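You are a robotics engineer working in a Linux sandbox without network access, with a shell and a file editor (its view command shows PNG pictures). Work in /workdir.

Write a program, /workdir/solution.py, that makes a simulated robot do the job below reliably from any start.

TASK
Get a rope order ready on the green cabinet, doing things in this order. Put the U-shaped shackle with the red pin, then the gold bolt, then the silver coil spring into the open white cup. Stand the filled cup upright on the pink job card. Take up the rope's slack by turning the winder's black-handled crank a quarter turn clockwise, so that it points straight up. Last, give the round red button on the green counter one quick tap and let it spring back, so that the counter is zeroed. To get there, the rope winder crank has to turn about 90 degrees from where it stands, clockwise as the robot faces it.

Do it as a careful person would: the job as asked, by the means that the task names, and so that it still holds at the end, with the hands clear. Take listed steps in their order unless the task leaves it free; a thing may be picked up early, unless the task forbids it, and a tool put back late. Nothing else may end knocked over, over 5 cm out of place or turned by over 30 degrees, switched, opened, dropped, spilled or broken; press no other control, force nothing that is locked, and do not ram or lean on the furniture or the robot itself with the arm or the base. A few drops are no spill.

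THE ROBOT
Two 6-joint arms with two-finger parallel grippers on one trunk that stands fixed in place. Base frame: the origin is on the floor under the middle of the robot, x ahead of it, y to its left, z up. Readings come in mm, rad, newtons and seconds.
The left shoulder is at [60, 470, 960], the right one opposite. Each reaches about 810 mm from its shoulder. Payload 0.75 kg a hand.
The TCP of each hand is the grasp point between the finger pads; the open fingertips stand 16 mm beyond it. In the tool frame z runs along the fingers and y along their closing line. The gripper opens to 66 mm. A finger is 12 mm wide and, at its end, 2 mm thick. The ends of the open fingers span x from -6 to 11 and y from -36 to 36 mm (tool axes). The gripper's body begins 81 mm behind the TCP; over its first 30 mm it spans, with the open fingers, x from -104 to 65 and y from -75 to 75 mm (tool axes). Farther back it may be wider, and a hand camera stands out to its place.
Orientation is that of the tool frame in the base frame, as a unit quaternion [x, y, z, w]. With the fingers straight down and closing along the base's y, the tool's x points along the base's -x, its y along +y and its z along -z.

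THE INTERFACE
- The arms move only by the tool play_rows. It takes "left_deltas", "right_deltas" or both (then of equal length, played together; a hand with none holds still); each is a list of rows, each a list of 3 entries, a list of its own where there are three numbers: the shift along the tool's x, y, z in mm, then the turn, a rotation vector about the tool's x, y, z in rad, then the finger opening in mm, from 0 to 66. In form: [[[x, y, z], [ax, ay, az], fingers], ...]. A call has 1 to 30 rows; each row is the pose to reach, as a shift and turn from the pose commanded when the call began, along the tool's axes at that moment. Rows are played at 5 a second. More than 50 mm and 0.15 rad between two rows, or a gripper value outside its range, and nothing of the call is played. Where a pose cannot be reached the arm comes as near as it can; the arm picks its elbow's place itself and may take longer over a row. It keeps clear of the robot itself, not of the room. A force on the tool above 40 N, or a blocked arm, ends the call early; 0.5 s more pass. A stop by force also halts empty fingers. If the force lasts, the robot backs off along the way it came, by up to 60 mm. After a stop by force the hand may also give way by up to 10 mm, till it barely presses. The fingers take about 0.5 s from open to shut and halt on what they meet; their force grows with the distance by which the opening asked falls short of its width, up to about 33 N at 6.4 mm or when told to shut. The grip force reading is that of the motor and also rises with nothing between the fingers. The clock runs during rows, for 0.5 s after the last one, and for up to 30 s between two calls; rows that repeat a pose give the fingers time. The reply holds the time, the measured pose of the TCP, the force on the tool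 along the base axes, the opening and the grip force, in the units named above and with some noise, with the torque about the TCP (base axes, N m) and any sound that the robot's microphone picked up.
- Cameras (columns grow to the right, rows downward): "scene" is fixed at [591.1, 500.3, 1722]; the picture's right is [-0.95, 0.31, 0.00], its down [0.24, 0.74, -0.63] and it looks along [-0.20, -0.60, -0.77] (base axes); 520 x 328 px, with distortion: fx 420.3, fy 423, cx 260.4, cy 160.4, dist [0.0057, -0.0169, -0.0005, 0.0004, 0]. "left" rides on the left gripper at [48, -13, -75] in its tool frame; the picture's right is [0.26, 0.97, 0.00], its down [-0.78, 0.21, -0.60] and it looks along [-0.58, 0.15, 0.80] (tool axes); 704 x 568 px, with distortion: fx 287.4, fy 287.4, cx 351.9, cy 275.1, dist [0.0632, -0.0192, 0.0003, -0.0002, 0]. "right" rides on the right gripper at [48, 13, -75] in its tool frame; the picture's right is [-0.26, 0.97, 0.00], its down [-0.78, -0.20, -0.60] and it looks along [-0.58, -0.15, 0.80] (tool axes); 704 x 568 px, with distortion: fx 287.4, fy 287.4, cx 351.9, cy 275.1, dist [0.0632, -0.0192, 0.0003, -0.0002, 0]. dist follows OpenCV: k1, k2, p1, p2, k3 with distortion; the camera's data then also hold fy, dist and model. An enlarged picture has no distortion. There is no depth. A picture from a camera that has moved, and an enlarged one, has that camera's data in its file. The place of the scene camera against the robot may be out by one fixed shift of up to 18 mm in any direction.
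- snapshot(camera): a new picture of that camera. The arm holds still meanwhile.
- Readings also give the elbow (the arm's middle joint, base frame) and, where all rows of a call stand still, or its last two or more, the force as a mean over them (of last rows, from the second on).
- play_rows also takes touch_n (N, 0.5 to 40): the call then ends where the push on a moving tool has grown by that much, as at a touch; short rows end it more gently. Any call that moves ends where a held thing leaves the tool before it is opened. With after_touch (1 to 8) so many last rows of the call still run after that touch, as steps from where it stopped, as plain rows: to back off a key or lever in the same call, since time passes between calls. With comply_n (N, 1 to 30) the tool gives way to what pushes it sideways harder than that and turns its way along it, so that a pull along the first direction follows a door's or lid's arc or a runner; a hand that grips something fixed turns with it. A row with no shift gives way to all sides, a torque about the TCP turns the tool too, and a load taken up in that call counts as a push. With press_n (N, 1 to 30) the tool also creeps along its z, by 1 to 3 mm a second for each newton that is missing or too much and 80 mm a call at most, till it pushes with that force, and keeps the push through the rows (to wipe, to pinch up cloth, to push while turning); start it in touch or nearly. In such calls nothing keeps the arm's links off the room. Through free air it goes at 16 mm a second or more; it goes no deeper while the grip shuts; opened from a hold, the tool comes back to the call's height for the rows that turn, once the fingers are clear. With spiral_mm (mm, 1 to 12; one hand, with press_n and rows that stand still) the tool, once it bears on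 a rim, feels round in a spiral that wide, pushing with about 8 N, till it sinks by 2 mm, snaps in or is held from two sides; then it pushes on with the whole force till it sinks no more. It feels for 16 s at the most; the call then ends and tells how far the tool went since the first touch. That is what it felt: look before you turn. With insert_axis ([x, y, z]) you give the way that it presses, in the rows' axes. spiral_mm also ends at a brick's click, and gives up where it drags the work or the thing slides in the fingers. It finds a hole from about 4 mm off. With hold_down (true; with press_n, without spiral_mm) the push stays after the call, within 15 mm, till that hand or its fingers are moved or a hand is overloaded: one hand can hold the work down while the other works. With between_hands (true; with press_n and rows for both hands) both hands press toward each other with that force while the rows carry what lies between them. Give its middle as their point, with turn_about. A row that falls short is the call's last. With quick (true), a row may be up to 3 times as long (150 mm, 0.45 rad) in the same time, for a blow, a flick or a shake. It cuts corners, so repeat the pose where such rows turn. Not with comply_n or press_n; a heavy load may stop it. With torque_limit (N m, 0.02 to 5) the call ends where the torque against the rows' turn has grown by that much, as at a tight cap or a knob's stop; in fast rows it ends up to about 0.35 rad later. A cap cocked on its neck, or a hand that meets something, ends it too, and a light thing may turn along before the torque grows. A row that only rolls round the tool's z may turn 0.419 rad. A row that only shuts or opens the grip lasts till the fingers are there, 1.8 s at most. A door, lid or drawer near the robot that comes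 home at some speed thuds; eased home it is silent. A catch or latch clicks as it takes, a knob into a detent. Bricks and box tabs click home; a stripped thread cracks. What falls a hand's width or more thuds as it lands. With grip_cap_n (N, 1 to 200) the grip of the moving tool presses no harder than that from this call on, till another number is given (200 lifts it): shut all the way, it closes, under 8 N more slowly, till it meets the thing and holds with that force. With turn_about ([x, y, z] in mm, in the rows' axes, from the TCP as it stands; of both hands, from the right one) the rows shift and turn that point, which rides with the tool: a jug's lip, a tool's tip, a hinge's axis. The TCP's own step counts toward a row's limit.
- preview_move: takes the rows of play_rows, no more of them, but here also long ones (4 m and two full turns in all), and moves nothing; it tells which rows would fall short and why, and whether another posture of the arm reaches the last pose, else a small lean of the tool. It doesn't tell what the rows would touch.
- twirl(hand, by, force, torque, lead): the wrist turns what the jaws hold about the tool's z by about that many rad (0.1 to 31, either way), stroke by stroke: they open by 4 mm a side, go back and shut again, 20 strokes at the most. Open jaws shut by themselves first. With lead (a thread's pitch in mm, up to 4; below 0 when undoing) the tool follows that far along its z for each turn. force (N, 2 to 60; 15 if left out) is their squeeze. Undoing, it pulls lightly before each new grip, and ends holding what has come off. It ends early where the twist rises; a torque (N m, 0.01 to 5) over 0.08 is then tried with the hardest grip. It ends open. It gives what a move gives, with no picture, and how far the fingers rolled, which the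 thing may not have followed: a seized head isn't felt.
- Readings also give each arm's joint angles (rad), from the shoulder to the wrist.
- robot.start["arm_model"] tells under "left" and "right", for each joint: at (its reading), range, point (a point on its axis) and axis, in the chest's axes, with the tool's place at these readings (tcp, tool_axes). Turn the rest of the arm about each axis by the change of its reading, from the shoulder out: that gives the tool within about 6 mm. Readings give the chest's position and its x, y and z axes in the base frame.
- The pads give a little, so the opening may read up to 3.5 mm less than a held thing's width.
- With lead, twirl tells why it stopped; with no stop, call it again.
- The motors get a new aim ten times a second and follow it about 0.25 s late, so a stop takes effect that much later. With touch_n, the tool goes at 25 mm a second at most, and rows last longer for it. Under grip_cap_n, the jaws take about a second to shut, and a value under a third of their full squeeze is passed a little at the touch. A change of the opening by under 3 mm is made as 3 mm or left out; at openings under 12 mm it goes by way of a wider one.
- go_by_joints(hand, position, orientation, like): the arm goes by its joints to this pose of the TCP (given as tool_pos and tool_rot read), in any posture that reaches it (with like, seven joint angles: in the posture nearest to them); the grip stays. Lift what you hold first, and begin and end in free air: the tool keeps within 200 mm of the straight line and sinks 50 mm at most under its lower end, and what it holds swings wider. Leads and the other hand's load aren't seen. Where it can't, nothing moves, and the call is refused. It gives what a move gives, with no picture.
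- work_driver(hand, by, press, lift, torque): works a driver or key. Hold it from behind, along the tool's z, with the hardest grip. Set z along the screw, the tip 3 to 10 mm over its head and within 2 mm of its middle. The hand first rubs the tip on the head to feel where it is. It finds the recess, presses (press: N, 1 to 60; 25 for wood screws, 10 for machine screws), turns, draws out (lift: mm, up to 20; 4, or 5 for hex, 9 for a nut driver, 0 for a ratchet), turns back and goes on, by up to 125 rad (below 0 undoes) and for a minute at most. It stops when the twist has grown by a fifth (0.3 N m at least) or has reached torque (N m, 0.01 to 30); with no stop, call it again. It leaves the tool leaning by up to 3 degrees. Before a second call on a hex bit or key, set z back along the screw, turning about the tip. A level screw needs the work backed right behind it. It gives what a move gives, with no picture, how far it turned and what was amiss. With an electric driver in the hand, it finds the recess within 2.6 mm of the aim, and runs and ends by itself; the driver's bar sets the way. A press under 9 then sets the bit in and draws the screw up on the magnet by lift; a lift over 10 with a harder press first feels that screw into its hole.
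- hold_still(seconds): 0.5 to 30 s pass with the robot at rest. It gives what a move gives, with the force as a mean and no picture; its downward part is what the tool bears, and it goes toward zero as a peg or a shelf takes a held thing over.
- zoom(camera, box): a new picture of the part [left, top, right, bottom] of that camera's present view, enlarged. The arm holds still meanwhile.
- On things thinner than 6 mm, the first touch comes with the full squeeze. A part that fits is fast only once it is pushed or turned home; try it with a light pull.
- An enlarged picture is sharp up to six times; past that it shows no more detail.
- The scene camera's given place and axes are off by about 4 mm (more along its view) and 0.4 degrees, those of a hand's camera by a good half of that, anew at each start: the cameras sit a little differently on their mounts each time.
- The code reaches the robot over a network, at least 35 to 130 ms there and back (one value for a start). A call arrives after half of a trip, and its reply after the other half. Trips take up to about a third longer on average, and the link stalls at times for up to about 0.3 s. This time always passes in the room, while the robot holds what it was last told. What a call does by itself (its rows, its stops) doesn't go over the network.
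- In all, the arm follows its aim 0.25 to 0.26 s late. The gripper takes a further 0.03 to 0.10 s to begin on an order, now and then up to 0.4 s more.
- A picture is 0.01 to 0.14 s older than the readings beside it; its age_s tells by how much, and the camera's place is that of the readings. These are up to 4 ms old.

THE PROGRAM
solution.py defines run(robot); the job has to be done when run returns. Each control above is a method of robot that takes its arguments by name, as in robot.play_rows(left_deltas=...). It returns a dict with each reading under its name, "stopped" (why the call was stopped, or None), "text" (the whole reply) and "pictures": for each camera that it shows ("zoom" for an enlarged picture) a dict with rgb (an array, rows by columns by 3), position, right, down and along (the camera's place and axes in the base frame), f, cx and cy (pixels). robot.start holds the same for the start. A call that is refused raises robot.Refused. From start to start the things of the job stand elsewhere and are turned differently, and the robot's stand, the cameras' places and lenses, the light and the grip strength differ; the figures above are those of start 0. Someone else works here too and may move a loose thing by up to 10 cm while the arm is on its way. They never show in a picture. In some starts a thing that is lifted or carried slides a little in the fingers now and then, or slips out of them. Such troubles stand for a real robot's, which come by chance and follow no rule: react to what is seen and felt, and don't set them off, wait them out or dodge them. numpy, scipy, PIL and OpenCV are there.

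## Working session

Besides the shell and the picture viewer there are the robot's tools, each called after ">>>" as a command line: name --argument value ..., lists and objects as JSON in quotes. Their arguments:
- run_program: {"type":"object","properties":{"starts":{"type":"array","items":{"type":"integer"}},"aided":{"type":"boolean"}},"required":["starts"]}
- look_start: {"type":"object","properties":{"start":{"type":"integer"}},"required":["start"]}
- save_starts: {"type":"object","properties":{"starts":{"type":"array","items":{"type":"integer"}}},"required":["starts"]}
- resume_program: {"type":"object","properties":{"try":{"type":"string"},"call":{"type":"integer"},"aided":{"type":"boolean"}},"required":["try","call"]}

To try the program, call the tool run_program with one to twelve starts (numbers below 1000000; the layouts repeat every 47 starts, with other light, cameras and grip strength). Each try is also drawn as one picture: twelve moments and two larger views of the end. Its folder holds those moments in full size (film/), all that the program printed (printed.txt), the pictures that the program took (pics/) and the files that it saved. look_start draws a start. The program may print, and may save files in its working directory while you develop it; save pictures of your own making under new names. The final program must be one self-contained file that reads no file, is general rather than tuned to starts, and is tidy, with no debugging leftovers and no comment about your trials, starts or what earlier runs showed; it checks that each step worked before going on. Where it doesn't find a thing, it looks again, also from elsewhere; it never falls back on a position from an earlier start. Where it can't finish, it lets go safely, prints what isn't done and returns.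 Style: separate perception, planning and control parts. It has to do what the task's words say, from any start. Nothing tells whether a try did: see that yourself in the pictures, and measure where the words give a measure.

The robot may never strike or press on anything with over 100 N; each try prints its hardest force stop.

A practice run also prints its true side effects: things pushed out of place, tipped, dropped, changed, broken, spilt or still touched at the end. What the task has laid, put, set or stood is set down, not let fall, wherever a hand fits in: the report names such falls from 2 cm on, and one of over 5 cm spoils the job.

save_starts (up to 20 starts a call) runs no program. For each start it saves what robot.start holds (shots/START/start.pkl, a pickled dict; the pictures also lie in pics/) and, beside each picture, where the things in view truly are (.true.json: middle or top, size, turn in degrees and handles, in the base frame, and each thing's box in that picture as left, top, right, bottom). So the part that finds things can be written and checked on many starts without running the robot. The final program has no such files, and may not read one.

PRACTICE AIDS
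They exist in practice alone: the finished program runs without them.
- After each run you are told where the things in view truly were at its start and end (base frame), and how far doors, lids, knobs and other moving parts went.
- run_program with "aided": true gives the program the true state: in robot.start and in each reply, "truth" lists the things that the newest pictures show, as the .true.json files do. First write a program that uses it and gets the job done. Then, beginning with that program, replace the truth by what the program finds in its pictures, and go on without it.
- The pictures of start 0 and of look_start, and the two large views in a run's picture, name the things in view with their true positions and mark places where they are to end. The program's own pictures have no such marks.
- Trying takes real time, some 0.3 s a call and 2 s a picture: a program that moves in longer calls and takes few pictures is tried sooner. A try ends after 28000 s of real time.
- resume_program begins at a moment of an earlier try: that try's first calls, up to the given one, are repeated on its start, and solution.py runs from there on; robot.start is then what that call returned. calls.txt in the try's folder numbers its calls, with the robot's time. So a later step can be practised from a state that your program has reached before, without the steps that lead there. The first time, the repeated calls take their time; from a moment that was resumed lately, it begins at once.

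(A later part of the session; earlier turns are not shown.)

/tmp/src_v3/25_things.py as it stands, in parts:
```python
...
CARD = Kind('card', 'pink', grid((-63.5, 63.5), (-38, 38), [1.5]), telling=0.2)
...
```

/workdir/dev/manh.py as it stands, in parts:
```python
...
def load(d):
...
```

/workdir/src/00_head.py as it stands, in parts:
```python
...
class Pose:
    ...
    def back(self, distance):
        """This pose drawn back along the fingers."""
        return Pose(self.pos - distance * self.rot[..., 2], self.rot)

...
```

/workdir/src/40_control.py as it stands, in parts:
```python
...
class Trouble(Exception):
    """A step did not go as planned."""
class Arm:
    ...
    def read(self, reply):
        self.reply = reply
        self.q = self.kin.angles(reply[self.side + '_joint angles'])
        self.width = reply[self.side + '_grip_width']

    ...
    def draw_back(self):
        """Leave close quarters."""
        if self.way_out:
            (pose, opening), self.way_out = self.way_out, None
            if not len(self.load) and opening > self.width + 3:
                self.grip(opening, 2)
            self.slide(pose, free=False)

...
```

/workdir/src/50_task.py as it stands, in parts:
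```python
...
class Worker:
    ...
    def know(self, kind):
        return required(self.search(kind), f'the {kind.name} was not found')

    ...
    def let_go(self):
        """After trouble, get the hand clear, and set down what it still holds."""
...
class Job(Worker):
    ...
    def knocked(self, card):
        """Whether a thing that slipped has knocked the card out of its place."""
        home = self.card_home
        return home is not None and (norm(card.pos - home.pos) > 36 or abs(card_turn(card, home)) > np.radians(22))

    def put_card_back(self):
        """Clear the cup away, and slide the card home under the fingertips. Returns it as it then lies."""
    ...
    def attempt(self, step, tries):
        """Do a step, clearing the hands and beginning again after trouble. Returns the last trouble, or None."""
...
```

View /workdir/view/a.png

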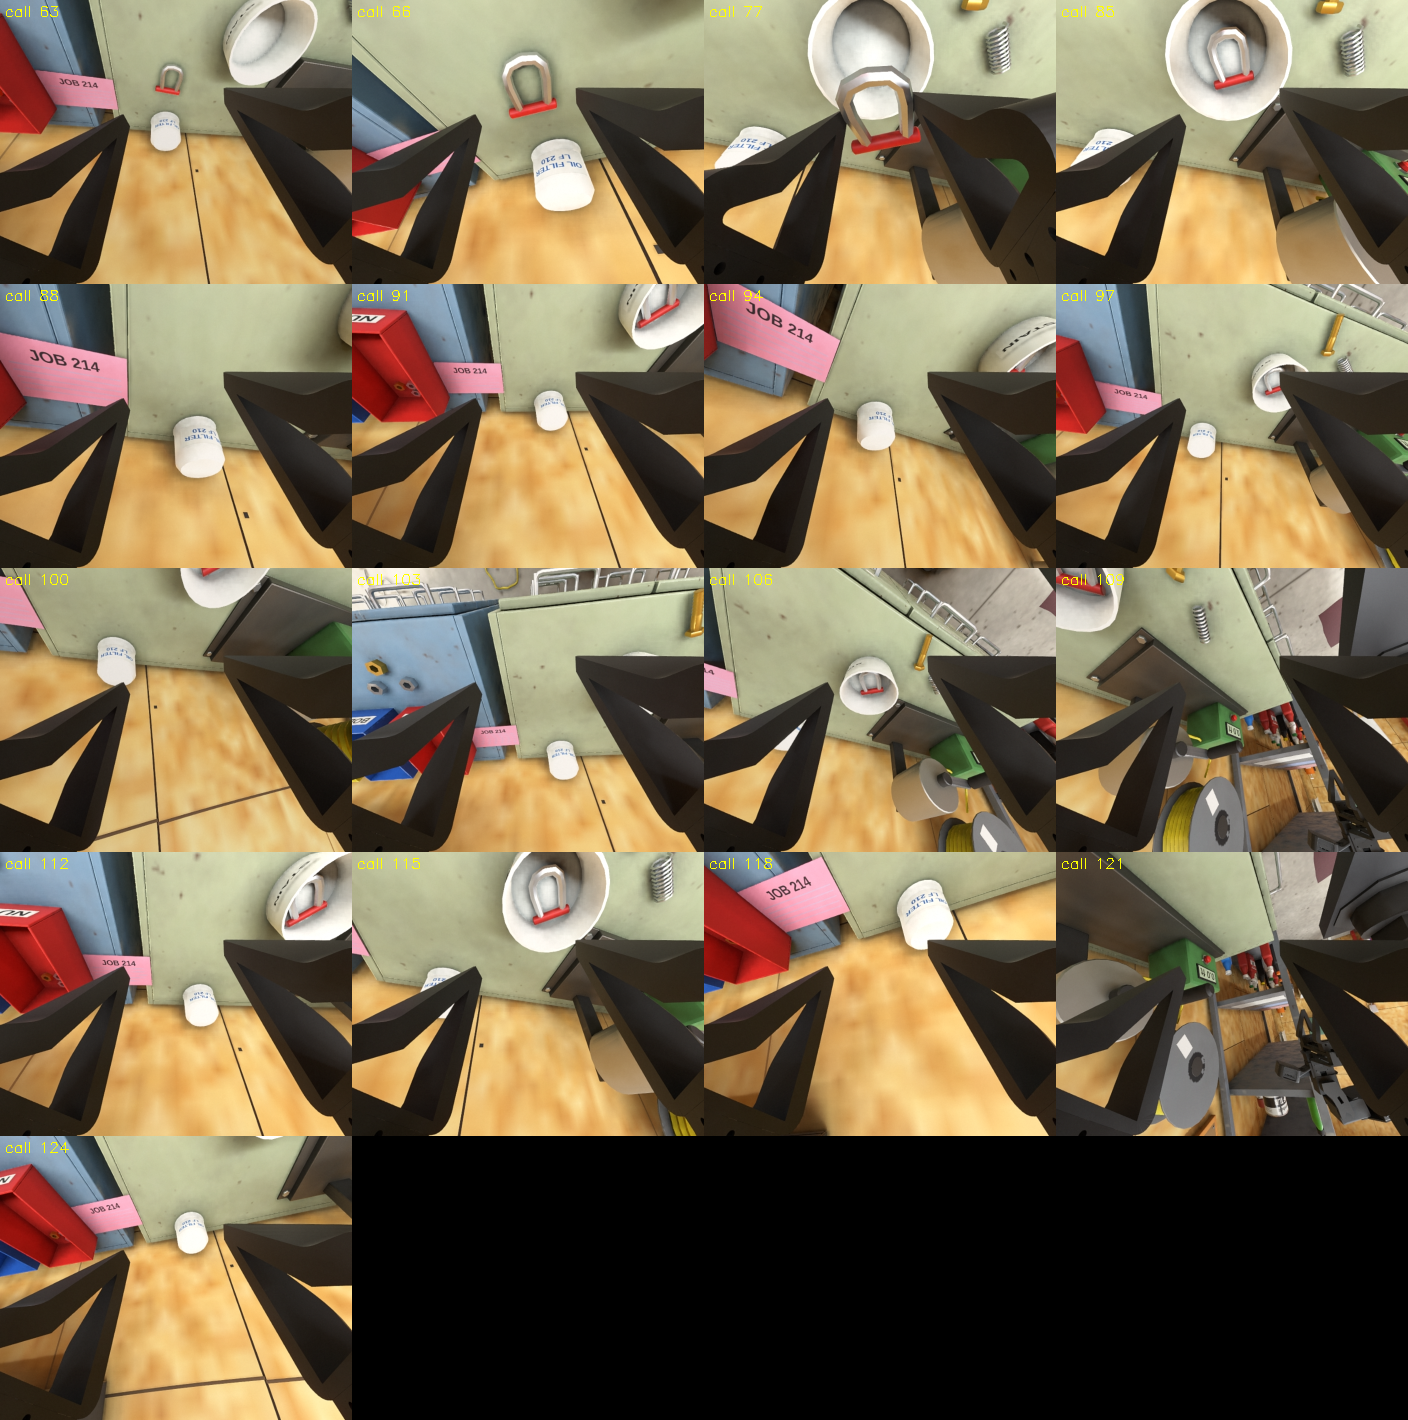

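```bash
cd /workdir/dev; python3 - <<'E'
import pickle,numpy as np
from scipy.spatial.transform import Rotation as R
np.set_printoptions(precision=1,suppress=True,linewidth=200)
for r,a,b in (('039_start44',104,116),('033_start36',28,38),('039_start45',61,72)):
  L=pickle.load(open('/workdir/runs/%s/log.pkl'%r,'rb')); print(r); prev=None
  for n,name,k,x in L:
    if a<=n<=b and 'right_tool_rot' in x and 'right_deltas' in k:
        d=k['right_deltas'][-1]; rot=R.from_quat(x['right_tool_rot'])
        print(n,np.array(d[0]),np.degrees(d[1]),'got',None if prev is None else (prev.inv().apply(np.array(x['right_tool_pos'])-pp),np.degrees((prev.inv()*rot).as_rotvec())),x['right_tool_pos'][2],x['right_wrist_force'],x['right_wrist_torque'])
        prev=rot; pp=np.array(x['right_tool_pos'])
E
```

```text
039_start44
104 [0. 0. 0.] [0. 0. 0.] got None 981.8 [1.6, 1.3, 6.4] [-0.19, 0.36, -0.04]
106 [-1.8 -0.5 55.8] [-0.  -0.1 -0.3] got (array([-2. , -2.1, 54. ]), array([-0.1, -0.3, -0.3])) 927.8 [0.0, 0.6, 5.6] [-0.22, 0.25, -0.02]
107 [-1.1  1.7 19.8] [ 0.1  0.2 -0. ] got (array([-0.1,  0.8, 22.8]), array([-0.3,  0.5,  0.1])) 905.0 [-0.6, -0.6, 4.7] [-0.2, 0.32, -0.01]
108 [-1.6  1.3 13.7] [-0. -0. -0.] got (array([-2. , -0.8,  7.9]), array([ 0.5, -0.5,  0.3])) 897.1 [3.4, 0.7, 12.8] [-0.32, 0.26, -0.11]
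109 [-34.8  36.4  -3.6] [  0.3  -0.3 -35.1] got (array([-33. ,  36. ,  -1.1]), array([  0.7,   0.1, -35.2])) 897.2 [-6.5, -10.3, 6.6] [-0.07, 0.28, -0.05]
110 [-6.7  1.8  0.6] [-0.   0.  -4.7] got (array([-6.1,  2.2, -0.2]), array([ 0.1, -0. , -4.4])) 897.2 [-6.5, -10.5, 7.7] [-0.25, 0.43, 0.0]
111 [   2.8    1.8 -114. ] [ 2.6 -1.2  0.4] got (array([ -1.2,   0.5, -83.9]), array([-0.2, -0.1, -0. ])) 981.0 [2.4, 1.4, -8.3] [0.19, -0.3, 0.04]
112 [  64.5   48.  -116.1] [ 4.4 -5.6 74.3] got (array([  64.3,   47.4, -123.9]), array([ 4.2, -6.6, 73.7])) 1106.2 [14.0, 11.5, 7.3] [0.18, -0.33, 0.03]
113 [0. 0. 0.] [0. 0. 0.] got (array([ 0.5, -0.1, -0.2]), array([0., 0., 0.])) 1106.3 [14.1, 11.1, 6.6] [0.17, -0.31, 0.04]
115 [-12.1 216.2 103.6] [  2.3   6.8 -33.6] got (array([-10.5, 211.4,  91.4]), array([  3.2,   5.9, -33. ])) 1013.5 [-8.3, -17.5, -4.5] [-0.35, 0.27, -0.08]
116 [0. 0. 0.] [0. 0. 0.] got (array([-0.6,  0.2,  0.4]), array([ 0.1, -0.1,  0. ])) 1013.1 [-7.6, -18.0, -4.4] [-0.26, 0.22, -0.07]
033_start36
28 [0. 0. 0.] [0. 0. 0.] got None 907.4 [0.4, 0.1, 18.1] [-0.17, 0.34, -0.08]
29 [  6.   -6.3 -83.2] [3.  0.7 1. ] got (array([  2.5,   0.6, -48.4]), array([-1.4,  0.3,  0.6])) 955.8 [-0.4, -0.9, -10.0] [0.29, -0.29, -0.02]
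30 [ 32.6 -96.6  -4.3] [  9.5  -3.5 124.8] got (array([ 31.2, -95. , -24.5]), array([ 10.3,  -5.4, 124.4])) 983.7 [-19.4, -10.3, -3.9] [-0.14, 0.35, -0.03]
31 [0. 0. 0.] [0. 0. 0.] got (array([-1.7, -0.1, -0.2]), array([ 0.3, -0.2,  0.3])) 984.3 [-19.2, -11.5, -6.8] [0.24, -0.18, 0.07]
33 [12.6  1.6 63.6] [ 0.3  0.7 -0.6] got (array([10. ,  4. , 58.1]), array([ 0.1,  0.3, -0.1])) 925.3 [4.6, 2.5, 8.3] [-0.11, 0.41, -0.1]
34 [ 1.5  2.7 17.2] [-0.7 -0.1 -0.4] got (array([ 1.2,  2.9, 19. ]), array([-0.2, -0.1, -0.4])) 906.4 [-3.4, -2.9, 4.6] [-0.26, 0.29, -0.08]
35 [-11.8   3.2   6.5] [-0.7 -1.2  0.1] got (array([-9.6,  2.1,  7.4]), array([-0.8, -0.9, -0. ])) 901.1 [-15.1, -9.0, 3.8] [-0.35, 0.35, -0.12]
36 [ 34.5 -37.9 -15.6] [ -5.   -0.6 -28.4] got (array([ 32.4, -35.5,  -5.8]), array([ -5.3,  -0.2, -28.3])) 900.3 [17.7, 9.5, 2.7] [-0.22, 0.23, -0.01]
37 [ -6.9  -6.9 -96.8] [ 0.7 -0.6  0.6] got (array([ -0. ,  -8.2, -86.2]), array([0.6, 1.1, 0.3])) 984.8 [-1.1, -0.5, -10.6] [0.08, -0.39, 0.01]
38 [   3.5   23.2 -123. ] [-0.3 -6.   0.8] got (array([   3.3,   21.5, -123.7]), array([ 0. , -6.3,  0.8])) 1104.3 [1.0, -0.4, -8.7] [0.28, -0.28, 0.06]
039_start45
61 [147.4  73.9 -17.8] [-3.7 22.7 13.4] got None 984.4 [16.2, 5.6, -0.3] [0.27, -0.37, 0.0]
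62 [0. 0. 0.] [0. 0. 0.] got (array([1.7, 0.4, 0.5]), array([-0.1,  0.2,  0.1])) 983.9 [16.5, 5.9, -0.3] [0.28, -0.42, 0.02]
64 [ -4.  -18.3   8.6] [-0.2  1.  25.4] got (array([ -0.1, -15.6,  -2.1]), array([-0.2, -0.3, 24.8])) 986.4 [-13.4, -4.1, -4.1] [0.06, -0.15, 0.03]
65 [ 5.  -0.6 62. ] [ 0.2  0.5 -0.1] got (array([ 2.4,  0.1, 57.1]), array([-0. ,  0.1,  0.2])) 929.3 [2.0, 1.3, 6.2] [-0.08, 0.39, -0.03]
66 [ 0.4  0.4 19.2] [-0.   0.1 -0. ] got (array([-0.7,  0.5, 20.1]), array([0., 0., 0.])) 909.2 [3.1, 0.9, 6.4] [-0.1, 0.44, -0.03]
67 [ 0.7  0.2 15.1] [-0.   0.  -0.7] got (array([ 0.5, -0. , 10.7]), array([ 0. , -0.1, -0.2])) 898.5 [2.2, 2.0, 15.3] [-0.4, 0.61, -0.2]
68 [ 27.7  53.7 -14.8] [ -0.7  -2.2 -12.7] got (array([28. , 49. , -1.4]), array([ -0.1,  -0.7, -12.5])) 898.6 [14.2, 5.6, 2.1] [-0.16, 0.35, -0.04]
69 [ -4.7  -1.3 -95.7] [-0.  -0.5  0.8] got (array([ -0.9,  -0.1, -87. ]), array([0.2, 0.2, 0.4])) 985.6 [1.7, -0.4, -8.4] [0.13, -0.36, 0.01]
70 [  37.7  -49.4 -124.2] [ 0.2 -7.6  5.1] got (array([  37.2,  -48.1, -125.2]), array([-0.5, -7.5,  5.1])) 1110.5 [1.0, 1.5, -8.1] [0.08, -0.43, -0.05]
71 [0. 0. 0.] [0. 0. 0.] got (array([ 0.2, -0.3, -0.8]), array([ 0. , -0. ,  0.1])) 1111.3 [1.1, 1.7, -8.3] [0.08, -0.42, -0.03]
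```

```bash
cd /workdir; wc -l src/*.py; cat src/50_task.py
```

```text
  123 src/00_head.py
   88 src/10_model.py
  333 src/20_calib.py
  279 src/25_things.py
  147 src/30_plan.py
  210 src/35_moves.py
  173 src/40_control.py
  486 src/50_task.py
 1839 total
# ======================================================================================
# The job
# ======================================================================================
def required(value, complaint):
    if value is None:
        raise Trouble(complaint)
    return value


class Worker:
    """Moving about, looking, taking up and putting down, with one arm at work while the other rests."""
    # Looks as x, y, distance, pitch, turn to the side and height: over the top, into its corners, at the winder.
    SURVEY = [(-80, -300, 280, 0.1, 0), (90, -330, 280, 0.3, -0.3), (-80, -100, 260, 0.2, 0.3)]
    SEARCH = [(90, -200, 260, 0.3, 0.1), (-140, -380, 200, 0, -0.3), (-140, -220, 200, 0, 0),
              (-130, -20, 200, 0.2, 0.3), (0, -380, 200, 0.1, 0), (0, -200, 200, 0.1, 0),
              (170, -380, 220, 0.3, -0.2), (-110, 130, 260, 0.6, 0.3)]
    AT_WINDER = [(-30, 170, 230, 0.6, 0, 920), (-20, 40, 230, 0.6, 0.2, 950)]
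    RESTS = {'left': np.array([-220, 340, 1130]), 'right': np.array([-220, -380, 1130])}

    def __init__(self, robot):
        self.robot, self.world = robot, World()
        self.left, self.right = Arm(robot, 'left'), Arm(robot, 'right')
        self.arm = self.right
        self.held = None        # the thing in the hand as it lay, and the pose and opening that took it
        self.fallen = set()     # the kinds of things that slipped out of the fingers and were not taken up again
        self.card_home = None   # the card as it lay before the first such slip

    def other(self):
        return self.left if self.arm is self.right else self.right

    def planner(self, *without):
        return Planner(self.arm.calibration, self.world.solids(*without) + self.other().solids(), self.arm.load)

    def travel(self, q, speed=200):
        """Go through free air to a posture."""
        arm = self.arm
        arm.take_bearings()
        path = None if q is None else self.planner().route(arm.q, q, arm.width)
        arm.at_rest = False
        arm.follow(required(path, f'there is no clear way for the {arm.side} arm'), speed)

    def go_to(self, pose, speed=200):
        self.travel(self.arm.calibration.joints(pose.pos, pose.rot), speed)

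    def rest(self):
        if not self.arm.at_rest:
            self.travel(self.planner().rest_near(self.RESTS[self.arm.side], self.arm.width))
            self.arm.at_rest = True

    def change_to(self, arm, looks=()):
        """Go on with this arm, which gets its bearings from some looks."""
        if arm is not self.arm:
            self.rest()
            self.arm = arm
        for look in looks:
            if self.aim(*look):
                self.look()

    def aim(self, x, y, distance, pitch=0.1, side=0.0, z=TOP):
        """Point the hand's camera at a place, past what the hand carries; False if no posture does."""
        planner, target = self.planner(), np.array([x, y, z], float)
        if self.held:
            target += 0.35 * distance * heading(planner.bearing(target))
        else:
            self.arm.opening = WIDE_OPEN
        q = planner.look_at(target, distance, self.arm.q, WIDE_OPEN, pitch, side)
        if q is not None:
            self.travel(q)
        return q is not None

    def look(self):
        view = self.arm.look()
        self.arm.calibration.anchor(view)
        self.world.update(view, self.arm.load_corners())
        return view

    def find_bearings(self):
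        """Find the station, and survey the top with the right hand."""
        arms, pictures, right = (self.left, self.right), self.robot.start['pictures'], self.right.calibration
        scene = View(pictures['scene'])
        first = [arm.calibration.level(pictures[arm.side], WIDE_OPEN) for arm in arms]
        station = find_station([scene] + first)
        for arm in arms:
            arm.calibration.start_at(station)
        self.arm, self.left.at_rest = self.left, self.left.pose().pos[1] > 250
        self.change_to(self.right)
        views = first[1:] + [self.right.look() for look in self.SURVEY if self.aim(*look)]
        right.start_at(np.zeros(3))
        for view in views:
            right.place(view)
        right.start_at(find_station([scene] + views))
        for view in views[::-1]:
            right.anchor(view)
        self.left.calibration.start_at(-right.state[6:9])
        for view in views:
            right.place(view)
            self.world.update(view, [])
        self.search(FILTER)

    def search(self, kind):
        """A thing as it lies, looked for from place to place if that is not known well; None if it is not found."""
        things = self.world.things

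        def known():
            return kind in things and things[kind].error < KNOWN

        def looks():
            for look in [None] + self.SURVEY[:1] + self.SEARCH + self.SURVEY[1:]:
                if look:
                    yield look
                if kind in things and (not look or kind in self.world.in_sight):
                    yield *things[kind].pos[:2] - [25, 0], 230
                    yield *things[kind].pos[:2], 190, 0.1, 0.5

        for look in looks():
            if known():
                break
            if self.aim(*look):
                self.look()
        return things[kind] if known() else None

    def know(self, kind):
        return required(self.search(kind), f'the {kind.name} was not found')

    def approach(self, kind, plan, distance):
        """Hover over a thing, and see that it is still there. plan(thing) gives a pose and more, as is returned."""
        def planned(thing):
            return required(plan(thing), f'the {kind.name} is out of reach')

        unseen = None
        for _ in range(5):
            thing = self.know(kind)
            self.go_to(planned(thing)[0].back(distance))
            self.look()
            now = self.world.things[kind]
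            hidden_again = unseen is not None and norm(now.pos - unseen) < 10 and now.error < LOST
            if kind not in self.world.in_sight and not hidden_again:
                unseen, now.error = now.pos, max(now.error, DOUBTFUL)
            elif norm(now.pos - thing.pos) < 20 and now.error < KNOWN:
                final = planned(now)
                if not final[0].back(distance).near(self.arm.pose(), 25, 0.3):
                    self.go_to(final[0].back(distance))
                return final
        raise Trouble(f'the {kind.name} is not seen from near by')

    def take(self, kind, pose, opening, load):
        """Reach down, close on a thing and lift it. The grip's width tells whether it is held."""
        arm, thing = self.arm, self.world.things[kind]
        least, most = (0.6, 9) if kind is CUP else (0.45 * HOLDS[kind].width, HOLDS[kind].width + 9)
        thing.error = DOUBTFUL
        arm.opening, arm.way_out = opening, (pose.back(60), opening)
        arm.slide(pose.back(50))
        arm.slide(pose.back(32))
        arm.settle(pose.back(32))
        arm.reach(pose, 50)
        arm.grip(0, 3)
        if not least < arm.width < most:
            raise Trouble(f'the fingers missed the {kind.name}')
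        self.world.remove(kind)
        self.fallen.discard(kind)
        self.held, arm.way_out = (thing, pose, opening), None
        arm.carry(load, least)
        arm.slide(pose.shifted(CARRY) if kind is CUP else pose.back(45), 60, free=False)

    def give_up_hold(self):
        """Note that what the hand held lies about under it from now on."""
        pose = self.arm.pose()
        self.world.add(self.held[0].kind, pose.pos + pose.rot @ self.arm.load[:, :3].mean(0))
        self.held = None
        self.arm.carry()

    def put_down(self, pose):
        """Set what the hand holds down on the top, with the tool at this pose, and draw back."""
        arm, opening = self.arm, self.held[2]
        self.go_to(pose.shifted(CARRY), 100)
        arm.way_out = (pose.shifted(CARRY), opening)
        arm.lower(pose, 30)
        self.give_up_hold()
        arm.way_out = (pose.back(60), opening)
        arm.draw_back()

    def spare_place(self, thing):
        """A free place for a thing within easy reach of the right arm."""
        return plan_spare_place(self.planner(thing.kind), self.cards(), thing.pos, self.right.calibration.shoulder())

    def cards(self):
        """The card as it lies and as it should lie, as far as these are known."""
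        return [card for card in (self.world.things.get(CARD), self.card_home) if card]

    def put_aside(self):
        thing, pose, _ = self.held
        planner, place = self.planner(), self.spare_place(thing)
        turn = about(2, planner.bearing(place) - planner.bearing(thing.pos))
        self.put_down(pose.turned(turn, thing.pos).shifted(place - thing.pos))

    def let_go(self):
        """After trouble, get the hand clear, and set down what it still holds."""
        if self.held and self.arm.width < self.arm.least_width:
            self.fallen.add(self.held[0].kind)
            self.card_home = self.card_home or self.world.things.get(CARD)
            self.give_up_hold()
        self.arm.draw_back()
        if self.held:
            self.put_aside()


class Job(Worker):
    """The steps of the job. Each checks its result, and can be begun again after trouble."""
    UPRIGHT = np.pi / 2

    def __init__(self, robot):
        super().__init__(robot)
        self.easy_reach = 575
        self.last_filling = None
        self.winder_arm = None
        self.tap_depth, self.clicked = 8.5, False

    def grasp(self, part):
        return plan_grasp(self.planner(part.kind), part, self.arm.pose().rot)

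    def move_cup(self, goal):
        take, stand, load = self.approach(CUP, lambda cup: plan_pinch(self.planner(CUP), cup, goal), 85)
        self.take(CUP, take, PINCH_OPENING, load)
        self.put_down(stand)
        self.aim(*goal[:2], 170)
        self.look()

    def bring_cup_near(self):
        """The fingers only fit into the cup from nearly straight above, so it must not stand too far away."""
        for _ in range(2):
            self.change_to(self.right)
            cup = self.know(CUP)
            if norm((cup.pos - self.planner().shoulder)[:2]) < self.easy_reach:
                self.easy_reach = 595
                return
            for kind in list(self.world.lying):
                if kind is not FILTER:
                    self.search(kind)
            if plan_pinch(self.planner(CUP), cup, self.spare_place(cup)) is None:
                self.change_to(self.left, self.AT_WINDER)
            self.move_cup(self.spare_place(cup))
        self.change_to(self.right)

    def free_part(self, kind):
        """Where the right hand cannot take a part, the cup makes way, or the left hand passes the part on."""
        part, cup = self.know(kind), self.know(CUP)
        if norm(part.pos - cup.pos) < 125 and self.grasp(part) is None:
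            self.move_cup(self.spare_place(cup))
        if self.grasp(self.know(kind)) is None:
            self.change_to(self.left, self.AT_WINDER)
            self.take(kind, *self.approach(kind, self.grasp, 60))
            self.put_aside()
            self.change_to(self.right)

    def see_in_cup(self, kind, view=None):
        """A part as it lies in the cup, seen in the given view or in new ones; or None."""
        def views():
            if view and CUP in self.world.in_sight:
                yield view
            for shift, side in ((0, 0), (25, 0.6)):
                if self.aim(*self.know(CUP).pos[:2] + [shift, 0], 170, -0.1, side):
                    yield self.look()

        return next(filter(None, (find_in_cup(each, kind, self.world.things[CUP]) for each in views())), None)

    def lies_in_cup(self, kind, view=None):
        """Whether a part that left the fingers near the cup is in it; if so it is no longer sought on the top."""
        part = self.world.things.get(kind)
        if part is None or part.error < KNOWN or norm(part.pos - self.know(CUP).pos) > 90:
            return False
        if self.see_in_cup(kind, view) or (norm(part.pos - self.know(CUP).pos) < 45 and not self.search(kind)):
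            self.world.remove(kind)
            return True
        return False

    def lay_anew(self, kind):
        """Take up a slim part that fell into the cup, and lay it down there."""
        arm, part = self.arm, required(self.see_in_cup(kind), f'the {kind.name} does not show in the cup')
        pose = required(plan_retake(self.planner(CUP), self.world.things[CUP], part),
                        f'the fingers do not fit beside the {kind.name}')
        self.go_to(pose.back(RETAKE_HOVER))
        arm.opening, arm.way_out = RETAKE_OPENING, (pose.back(RETAKE_HOVER), HOLDS[kind].width + 6)
        arm.slide(pose.back(55))
        arm.settle(pose.back(55))
        arm.reach(pose, 40)
        arm.grip(0, 3)
        bottom = arm.pose()
        arm.slide(bottom.back(55), 60, free=False)
        if arm.width > HOLDS[kind].width / 2:
            arm.lower(bottom.back(2), 40)
        if arm.width <= HOLDS[kind].width / 2:
            raise Trouble(f'the fingers did not hold the {kind.name}')
        self.release_in_cup(HOLDS[kind])
        arm.draw_back()

    def put_in_cup(self, kind):
        self.change_to(self.right)
        if not self.lies_in_cup(kind):
            self.fill(kind)
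        # The shackle is too wide for the fingers to get round it on the cup's floor.
        if kind in self.fallen and (kind is SHACKLE or self.attempt(lambda: self.lay_anew(kind), 3)):
            print(f'The {kind.name} is in the cup, but it fell in and was not laid down.')

    def fill(self, kind):
        arm, hold = self.right, HOLDS[kind]
        self.bring_cup_near()
        self.free_part(kind)
        self.take(kind, *self.approach(kind, self.grasp, 60))
        above, inside = self.approach(CUP, lambda cup: plan_filling(self.planner(CUP), cup, hold, self.last_filling),
                                      FILL_HOVER)
        arm.slide(above)
        arm.way_out = (above, 0)
        arm.lower(inside, 50)
        self.give_up_hold()
        self.release_in_cup(hold)
        self.last_filling = inside.rot if hold.aside else None
        arm.draw_back()
        arm.opening = WIDE_OPEN
        arm.slide(above.back(FILL_HOVER))
        if not self.lies_in_cup(kind, self.look()):
            raise Trouble(f'the {kind.name} did not get into the cup')

    def release_in_cup(self, hold):
        """Open the fingers; where the cup's wall stops them, they close again and try higher up."""
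        arm, width = self.arm, self.arm.width
        for _ in range(4):
            arm.grip(width + hold.let_go, 2)
            if arm.width > arm.opening - 1.2:
                return
            arm.grip(width, 2)
            arm.slide(arm.pose().shifted(6 * Z), 40, free=False)

    def stand_cup_on_card(self):
        card = self.know(CARD)
        for tries_left in (3, 2, 1, 0):
            if self.knocked(card) and tries_left:
                card = self.put_card_back()
            cup, goal = self.know(CUP), plan_place_on_card(self.planner(CUP), card)
            if norm(cup.pos - card.pos) < norm(goal - card.pos) + 14 and CUP not in self.fallen:
                return
            if not tries_left:
                raise Trouble('the cup does not stand on the card')
            self.move_cup(goal)
            card = self.card_under_cup()

    def knocked(self, card):
        """Whether a thing that slipped has knocked the card out of its place."""
        home = self.card_home
        return home is not None and (norm(card.pos - home.pos) > 36 or abs(card_turn(card, home)) > np.radians(22))

    def put_card_back(self):
        """Clear the cup away, and slide the card home under the fingertips. Returns it as it then lies."""
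        arm, cup = self.arm, self.know(CUP)
        if min(off_card(card, cup.pos) for card in self.cards()) < 52:
            self.move_cup(self.spare_place(cup))
        start, end = self.approach(CARD, lambda card: plan_drag(self.planner(), card, self.card_home), DRAG_HOVER)
        self.world.things[CARD].error = DOUBTFUL
        arm.opening, arm.way_out = DRAG_OPENING, (start.back(DRAG_HOVER), DRAG_OPENING)
        arm.slide(start.back(35))
        arm.reach(start, 30)
        arm.way_out = (end.back(DRAG_HOVER), DRAG_OPENING)
        arm.slide(end, 35, free=False)
        arm.draw_back()
        return self.know(CARD)

    def card_under_cup(self):
        """The card as it lies now. If it shows nowhere, the cup hides it where it was."""
        card = self.world.things[CARD]
        if CARD not in self.world.in_sight:
            card.error = max(card.error, DOUBTFUL)
        return required(self.search(CARD) or (card if card.error < LOST else None), 'the card was not found')

    def choose_winder_arm(self):
        """Choose the arm that reaches crank and button best."""
        def cost(arm):
            planner = Planner(arm.calibration, self.world.solids('crank'))
            return plan_crank(planner, self.world.crank, self.UPRIGHT)[1] + min(plan_tap(planner)[1], 5)

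        self.change_to(min((self.left, self.right), key=cost), self.AT_WINDER)
        self.winder_arm = self.arm

    def see_crank(self):
        angle = crank_angle(self.look(), self.world.crank)
        if angle is not None:
            self.world.crank = angle

    def turn_crank(self):
        def plan():
            hold, _ = plan_crank(self.planner('crank'), self.world.crank, self.UPRIGHT)
            return required(hold, 'the crank is out of reach')

        if not self.winder_arm:
            self.choose_winder_arm()
        self.arm.opening = WIDE_OPEN
        self.go_to(plan().back(CRANK_HOVER))
        self.see_crank()
        if abs(self.world.crank - self.UPRIGHT) > np.radians(5):
            hold = plan()
            if not hold.back(CRANK_HOVER).near(self.arm.pose(), 25, 0.3):
                self.go_to(hold.back(CRANK_HOVER))
            self.wind(hold)
            self.arm.grip(WIDE_OPEN)
            self.see_crank()
        if abs(self.world.crank - self.UPRIGHT) > np.radians(5):
            raise Trouble('the crank does not point up')

    def wind(self, hold):
        """Take the handle and turn it, further than planned by as much as the hand trails, till it is upright."""
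        arm = self.arm
        start = commanded = self.world.crank
        arm.opening, arm.way_out = CRANK_OPENING, (hold.back(CRANK_HOVER), CRANK_OPENING)
        arm.slide(hold.back(55))
        arm.settle(hold.back(55))
        arm.slide(hold, 50)
        arm.grip(0, 3)
        if not 15 < arm.width < 30:
            raise Trouble('the fingers missed the crank')
        handle = arm.pose().local(np.array([[*crank_solids(start)[1].middle, 0]]))[0, :3] * [1, 0, 1]
        try:
            for _ in range(4):
                missing = self.UPRIGHT - self.world.crank
                if abs(missing) < np.radians(2) or abs(commanded + missing - self.UPRIGHT) > 0.5:
                    break
                arc = [hold.turned(about(0, a - start), PIVOT) for a in np.linspace(commanded, commanded + missing, 20)]
                arm.trace(arc[1:], 70)
                commanded += missing
                self.feel_crank(handle)
        finally:
            self.feel_crank(handle)
            arm.way_out = (hold.turned(about(0, self.world.crank - start), PIVOT).back(CRANK_HOVER), CRANK_OPENING)
        if commanded > self.world.crank:
            arm.slide(arm.pose(), free=False)
        arm.draw_back()

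    def feel_crank(self, handle):
        """Take the crank's angle from where the hand holds its handle."""
        pose = self.arm.pose()
        _, y, z = pose.pos + pose.rot @ handle - PIVOT
        self.world.crank = np.arctan2(z, y)

    def tap_button(self):
        """Tap once. The button's click or the noughts on the counter show that it took."""
        if self.clicked:
            return
        if plan_tap(self.planner())[0] is None:
            self.change_to(self.other(), self.AT_WINDER)
        arm, touch = self.arm, required(plan_tap(self.planner())[0], 'the button is out of reach')
        arm.opening = WIDE_OPEN
        self.go_to(touch.back(70))
        self.look()
        arm.opening, arm.way_out = 0, (touch.back(70), 0)
        arm.slide(touch.shifted(-40 * X))
        arm.slide(touch.shifted(-15 * X))
        arm.settle(touch.shifted(-15 * X))
        arm.stroke([touch.shifted(depth * X) for depth in (self.tap_depth, self.tap_depth, -12, -30)])
        self.clicked, self.tap_depth = 'click' in arm.reply['text'], min(self.tap_depth + 3.5, 16)
        arm.draw_back()
        arm.grip(WIDE_OPEN, 2)
        if counter_zeros(self.look()) < 2 and not self.clicked:
            raise Trouble('the counter is not zeroed')

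    def attempt(self, step, tries):
        """Do a step, clearing the hands and beginning again after trouble. Returns the last trouble, or None."""
        last = None
        for _ in range(tries):
            try:
                self.let_go()
                return step()
            except (Trouble, self.robot.Refused) as trouble:
                print('Trouble:', trouble)
                last = trouble
        return last


def run(robot):
    job = Job(robot)
    steps = [('find the station', job.find_bearings)]
    steps += [(f'put the {kind.name} into the cup', lambda kind=kind: job.put_in_cup(kind)) for kind in HOLDS]
    steps += [('stand the cup on the card', job.stand_cup_on_card), ('turn the crank up', job.turn_crank),
              ('tap the button', job.tap_button)]
    for number, (_, step) in enumerate(steps):
        if job.attempt(step, 6):
            print('Not done:', '; '.join(name for name, _ in steps[number:]))
            break
    if job.attempt(job.rest, 3):
        print('Not done: draw the hand back')
```

```bash
cd /workdir; python - <<'EOF'
p='src/50_task.py'
s=open(p).read()
old="""        card = self.know(CARD)
        for tries_left in (3, 2, 1, 0):
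            if self.knocked(card) and tries_left:
                card = self.put_card_back()
            cup, goal"""
new="""        card = self.know(CARD)
        for tries_left in (3, 2, 1, 0):
            if self.knocked(card) and tries_left:
                if self.attempt(self.put_card_back, 3):
                    print('The card was knocked out of its place and could not be put back.')
                    self.card_home = None
                    self.let_go()
                card = self.know(CARD)
            cup, goal"""
assert old in s
s=s.replace(old,new)
old="""        \"\"\"Clear the cup away, and slide the card home under the fingertips. Returns it as it then lies.\"\"\""""
new="""        \"\"\"Clear the cup away, and slide the card home under the fingertips.\"\"\""""
assert old in s
s=s.replace(old,new)
old="""        arm.draw_back()
        return self.know(CARD)
"""
new="""        arm.draw_back()
        if self.knocked(self.know(CARD)):
            raise Trouble('the card is not back in its place')
"""
assert old in s
s=s.replace(old,new)
open(p,'w').write(s)
EOF
cat dev/build.sh; dev/build.sh; awk 'length>120' src/*.py; cat src/00_head.py src/30_plan.py
```

```text
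#!/bin/bash
# build.sh [experiment file] : sources + hook;  build.sh final : sources only
cd /workdir
if [ "$1" = final ]; then cat src/*.py > solution.py; else cat src/*.py $1 dev/hook.py > solution.py; fi
python3 -m py_compile solution.py
"""Get a rope order ready: fill the cup, stand it on the job card, turn the crank, zero the counter.

Lengths are in mm, angles in rad. Everything is worked out in the station frame: the base frame's
axes, with the origin on the floor under the crank's pivot. Where that lies is found in the pictures.
"""
from dataclasses import dataclass

import cv2
import numpy as np
from scipy import ndimage
from scipy.spatial.transform import Rotation

# ======================================================================================
# Geometry
# ======================================================================================
X, Y, Z = np.eye(3)


def about(axis, angle):
    """Rotation matrices about coordinate axis 0, 1 or 2, for one angle or an array of them."""
    angle = np.asarray(angle, float)
    i, j = (axis + 1) % 3, (axis + 2) % 3
    rot = np.zeros(angle.shape + (3, 3))
    rot[..., axis, axis] = 1
    rot[..., i, i] = rot[..., j, j] = np.cos(angle)
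    rot[..., j, i] = np.sin(angle)
    rot[..., i, j] = -np.sin(angle)
    return rot


def from_rotvec(vector):
    return Rotation.from_rotvec(vector).as_matrix()


def to_rotvec(rot):
    return Rotation.from_matrix(rot).as_rotvec()


def norm(vector):
    return np.linalg.norm(vector, axis=-1)


def unit(vector):
    return vector / np.maximum(norm(vector), 1e-9)[..., None]


def heading(angle):
    """Level unit vectors at these angles from x."""
    return np.stack([np.cos(angle), np.sin(angle), np.zeros_like(angle)], -1)


def at_height(point, z):
    return np.array([point[0], point[1], z], float)


def grid(*axes):
    """All combinations of the given values, one a row."""
    return np.stack(np.meshgrid(*axes, indexing='ij'), -1).reshape(-1, len(axes)).astype(float)


@dataclass
class Pose:
    """Place and axes of the tool, or arrays of them."""
    pos: np.ndarray
    rot: np.ndarray

    def back(self, distance):
        """This pose drawn back along the fingers."""
        return Pose(self.pos - distance * self.rot[..., 2], self.rot)

    def shifted(self, shift):
        return Pose(self.pos + shift, self.rot)

    def turned(self, rot, centre):
        return Pose(centre + np.einsum('...ij,...j->...i', rot, self.pos - centre), rot @ self.rot)

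    def local(self, balls):
        """Balls (x, y, z, radius) in the tool frame of this pose."""
        return np.c_[(balls[:, :3] - self.pos) @ self.rot, balls[:, 3]]

    def near(self, other, shift, turn):
        return norm(self.pos - other.pos) < shift and norm(to_rotvec(self.rot @ other.rot.T)) < turn

    def __getitem__(self, index):
        return Pose(self.pos[index], self.rot[index])


class Box:
    """A box along the station's axes."""

    def __init__(self, x, y, z):
        self.low, self.high = np.array([x, y, z], float).T

    def distance(self, points):
        out = np.maximum(self.low - points, points - self.high)
        return norm(np.maximum(out, 0)) + np.minimum(out.max(-1), 0)

    def outline(self):
        return grid(*zip(self.low, self.high))


class Rod:
    """A cylinder between two points."""

    def __init__(self, start, end, radius):
        start, end = np.array(start, float), np.array(end, float)
        self.middle, self.axis = (start + end) / 2, unit(end - start)
        self.half, self.radius = norm(end - start) / 2, radius

    def distance(self, points):
        offset = points - self.middle
        along = offset @ self.axis
        across = np.sqrt(np.maximum((offset ** 2).sum(-1) - along ** 2, 0)) - self.radius
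        along = np.abs(along) - self.half
        return np.hypot(np.maximum(across, 0), np.maximum(along, 0)) + np.minimum(np.maximum(across, along), 0)

    def outline(self):
        u = unit(np.cross(self.axis, Z if abs(self.axis[2]) < 0.9 else X))
        angle = np.linspace(0, 2 * np.pi, 20, endpoint=False)[:, None]
        ring = self.middle + self.radius * (np.cos(angle) * u + np.sin(angle) * np.cross(self.axis, u))
        return np.vstack([ring - self.half * self.axis, ring + self.half * self.axis])


# ======================================================================================
# Planning
# ======================================================================================
DOWN = np.diag([-1.0, 1.0, -1.0])
NO_LOAD = np.zeros((0, 4))
# Balls (x, y, z, radius) round the gripper's body in the tool frame, with some room to spare.
BODY = np.array([(0, y, -90, 28) for y in range(-60, 61, 20)]
                + [(-88, 0, -117, 38), (-52, 0, -117, 38), (52, 0, -84, 28), (25, 0, -100, 30)]
                + [(0, 0, z, 44) for z in (-130, -165, -200)], float)


def tool_axes(yaw, pitch=0.0, roll=0.0, spin=0.0):
    """Fingers down, leaning by pitch toward yaw and by roll to its left, and spun about their own axis."""
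    return about(2, yaw) @ about(0, roll) @ about(1, -np.asarray(pitch)) @ about(2, spin) @ DOWN


def finger_outlines(opening, places):
    """The corners (n, 4, 3) of both fingers' cross-sections at these places along the tool's z."""
    sections = np.stack([np.interp(places, FINGER[::-1, 0], column) for column in FINGER[::-1].T], 1)
    return np.array([finger_corners(section, side, opening) for section in sections for side in (1, -1)])


def as_balls(points):
    return np.pad(points.reshape(-1, 3), ((0, 0), (0, 1)))


def finger_points(opening):
    """Points all over both fingers, as balls of no size."""
    corners = finger_outlines(opening, (16, 11, 5, -3, -12, -22, -34, -48, -64))
    return as_balls(np.hstack([corners, (corners[:, :2] + corners[:, 2:]) / 2]))


def finger_edges(opening):
    """Points close together along the outer edges of both fingers, as balls of no size."""
    return as_balls(finger_outlines(opening, np.arange(16, -66, -2))[:, 1::2])


class Planner:
    """Reach and clearance of one arm among the given solids. A load is a set of balls in the tool frame."""

    def __init__(self, calibration, solids, load=NO_LOAD):
        self.calibration, self.solids, self.load = calibration, solids, load
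        kin = calibration.kin
        self.shoulder = calibration.shoulder()
        self.low = np.maximum(kin.low + 0.12, [-1.9, -1.2, 0.5, -2.2, 0.25, -2.9])
        self.high = np.minimum(kin.high - 0.10, [1.9, 1.2, 2.75, 2.2, 2.2, 2.9])

    def joints(self, pos, rot):
        return self.calibration.joints(pos, rot)

    def bearing(self, point):
        offset = point - self.shoulder
        return np.arctan2(offset[1], offset[0])

    def in_reach(self, q):
        return ((q > self.low) & (q < self.high)).all(-1)

    def strain(self, q):
        """A cost that grows near the ends of the joints, the straight elbow and the straight wrist."""
        near = np.maximum(1 - np.minimum(q - self.low, self.high - q) / [0.3, 0.2, 0.3, 0.9, 0.4, 0.4], 0)
        return (near ** 2).sum(-1) + (np.maximum(1.15 - q[..., 2], 0) / 0.35) ** 2

    def clearance(self, q, opening, on_top=False):
        """Least distance to anything for joint angles (n, 6); on_top lets fingers and load touch the top."""
        elbow, wrist, pos, rot = self.calibration.links(q)
        points = finger_points(opening)
        balls = np.vstack([points, self.load, BODY])
        arm = [wrist + share * (elbow - wrist) for share in np.linspace(0.15, 1, 7)]
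        centres = np.concatenate([np.einsum('nij,kj->nki', rot, balls[:, :3]) + pos[:, None], np.stack(arm, 1)], 1)
        radii = np.r_[balls[:, 3], np.full(len(arm), 48.0)]
        gaps = CABINET.distance(centres) - radii
        if on_top:
            gaps[:, :len(points) + len(self.load)] = np.inf
        for solid in self.solids:
            gaps = np.minimum(gaps, solid.distance(centres) - radii)
        return gaps.min(1)

    def choose(self, stages, cost, opening, wanted, least, on_top=False):
        """Index of the best of n candidates, each with joint angles for some stages (stages, n, 6).

        Clearance under `wanted` costs extra and under `least` rules a candidate out. Gives (None, inf) for none.
        """
        cost = np.where(self.in_reach(stages).all(0), cost + self.strain(stages).max(0), np.inf)
        order = np.argsort(cost)[:np.isfinite(cost).sum()]
        best = (None, np.inf)
        for batch in np.array_split(order, len(order) // 40 + 1):
            if not len(batch) or cost[batch[0]] >= best[1]:
                break
            gap = np.min([self.clearance(q[batch], opening, on_top) for q in stages], 0)
            total = np.where(gap >= least, cost[batch] + 3 * np.maximum(1 - gap / wanted, 0) ** 2, np.inf)
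            if total.min() < best[1]:
                best = (batch[total.argmin()], total.min())
        return best

    def sweep(self, *corners):
        """Joint angles in small steps along straight joint-space lines."""
        path = [corners[0][None]]
        for a, b in zip(corners, corners[1:]):
            steps = int(np.abs((b - a) * [3, 3, 2, 1, 1, 1]).max() / 0.08) + 1
            path.append(np.linspace(a, b, steps + 1)[1:])
        return np.vstack(path)

    def route(self, start, goal, opening):
        """The shortest clear way between two postures, lifting and drawing back as needed, or None."""
        def escapes(q):
            pos, rot = self.calibration.tool(q)
            back = -heading(self.bearing(pos))
            shifts = np.array([up * Z + out * back for up in (0, 30, 70, 130, 200) for out in (0, 60, 130, 220)])
            postures = self.joints(pos + shifts, rot)
            return [q] + list(postures[1:][self.in_reach(postures[1:])])

        def length(corners):
            return norm(np.diff(self.calibration.tool(np.array(corners))[0], axis=0) * [1, 1, 1.5]).sum()

        ends = self.clearance(np.array([start, goal]), opening)
        ways = sorted(([start, a, b, goal] for a in escapes(start) for b in escapes(goal)), key=length)
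        for margin in (25, 12, 4):
            for corners in ways[:150]:
                path = self.sweep(*corners)
                pos = self.calibration.tool(path)[0]
                needed = np.minimum(np.minimum(ends[0] + 0.2 * norm(pos - pos[0]), ends[1] + 0.2 * norm(pos - pos[-1]))
                                    - 3, margin)
                if (self.clearance(path, opening) >= needed).all():
                    return path
        return None

    def look_at(self, target, distance, now, opening, pitch=0.15, side=0.0):
        """A posture that points the fingers at a target from about this far, or None."""
        yaw, lean, spin, far = grid(self.bearing(target) + np.radians(np.arange(-60, 61, 15)),
                                    np.radians(np.arange(-8, 75, 8)), np.radians([-30, 0, 30]),
                                    distance * np.array([0.85, 1, 1.25, 1.6, 2.1])).T
        rot = tool_axes(yaw, lean, spin=spin)
        q = self.joints(target - far[:, None] * rot[..., 2], rot)
        cost = (2 * (lean - pitch) ** 2 + (yaw - self.bearing(target) - side) ** 2 + spin ** 2
                + 2 * np.log(far / distance) ** 2 + 0.02 * ((q - now) ** 2).sum(1))
        index, _ = self.choose(q[None], cost, opening, 40, 22)
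        return None if index is None else q[index]

    def rest_near(self, place, opening):
        """A posture with the hand drawn in and hanging as near to a place as it can, or None."""
        yaw, out, z = grid(np.radians(np.arange(-60, 81, 10)), [200, 240, 280, 330], [1110, 1150]).T
        pos = at_height(self.shoulder, 0) + out[:, None] * heading(yaw) + z[:, None] * Z
        q = self.joints(pos, tool_axes(yaw))
        index, _ = self.choose(q[None], (norm(pos - place) / 150) ** 2, opening, 50, 25)
        return None if index is None else q[index]
```

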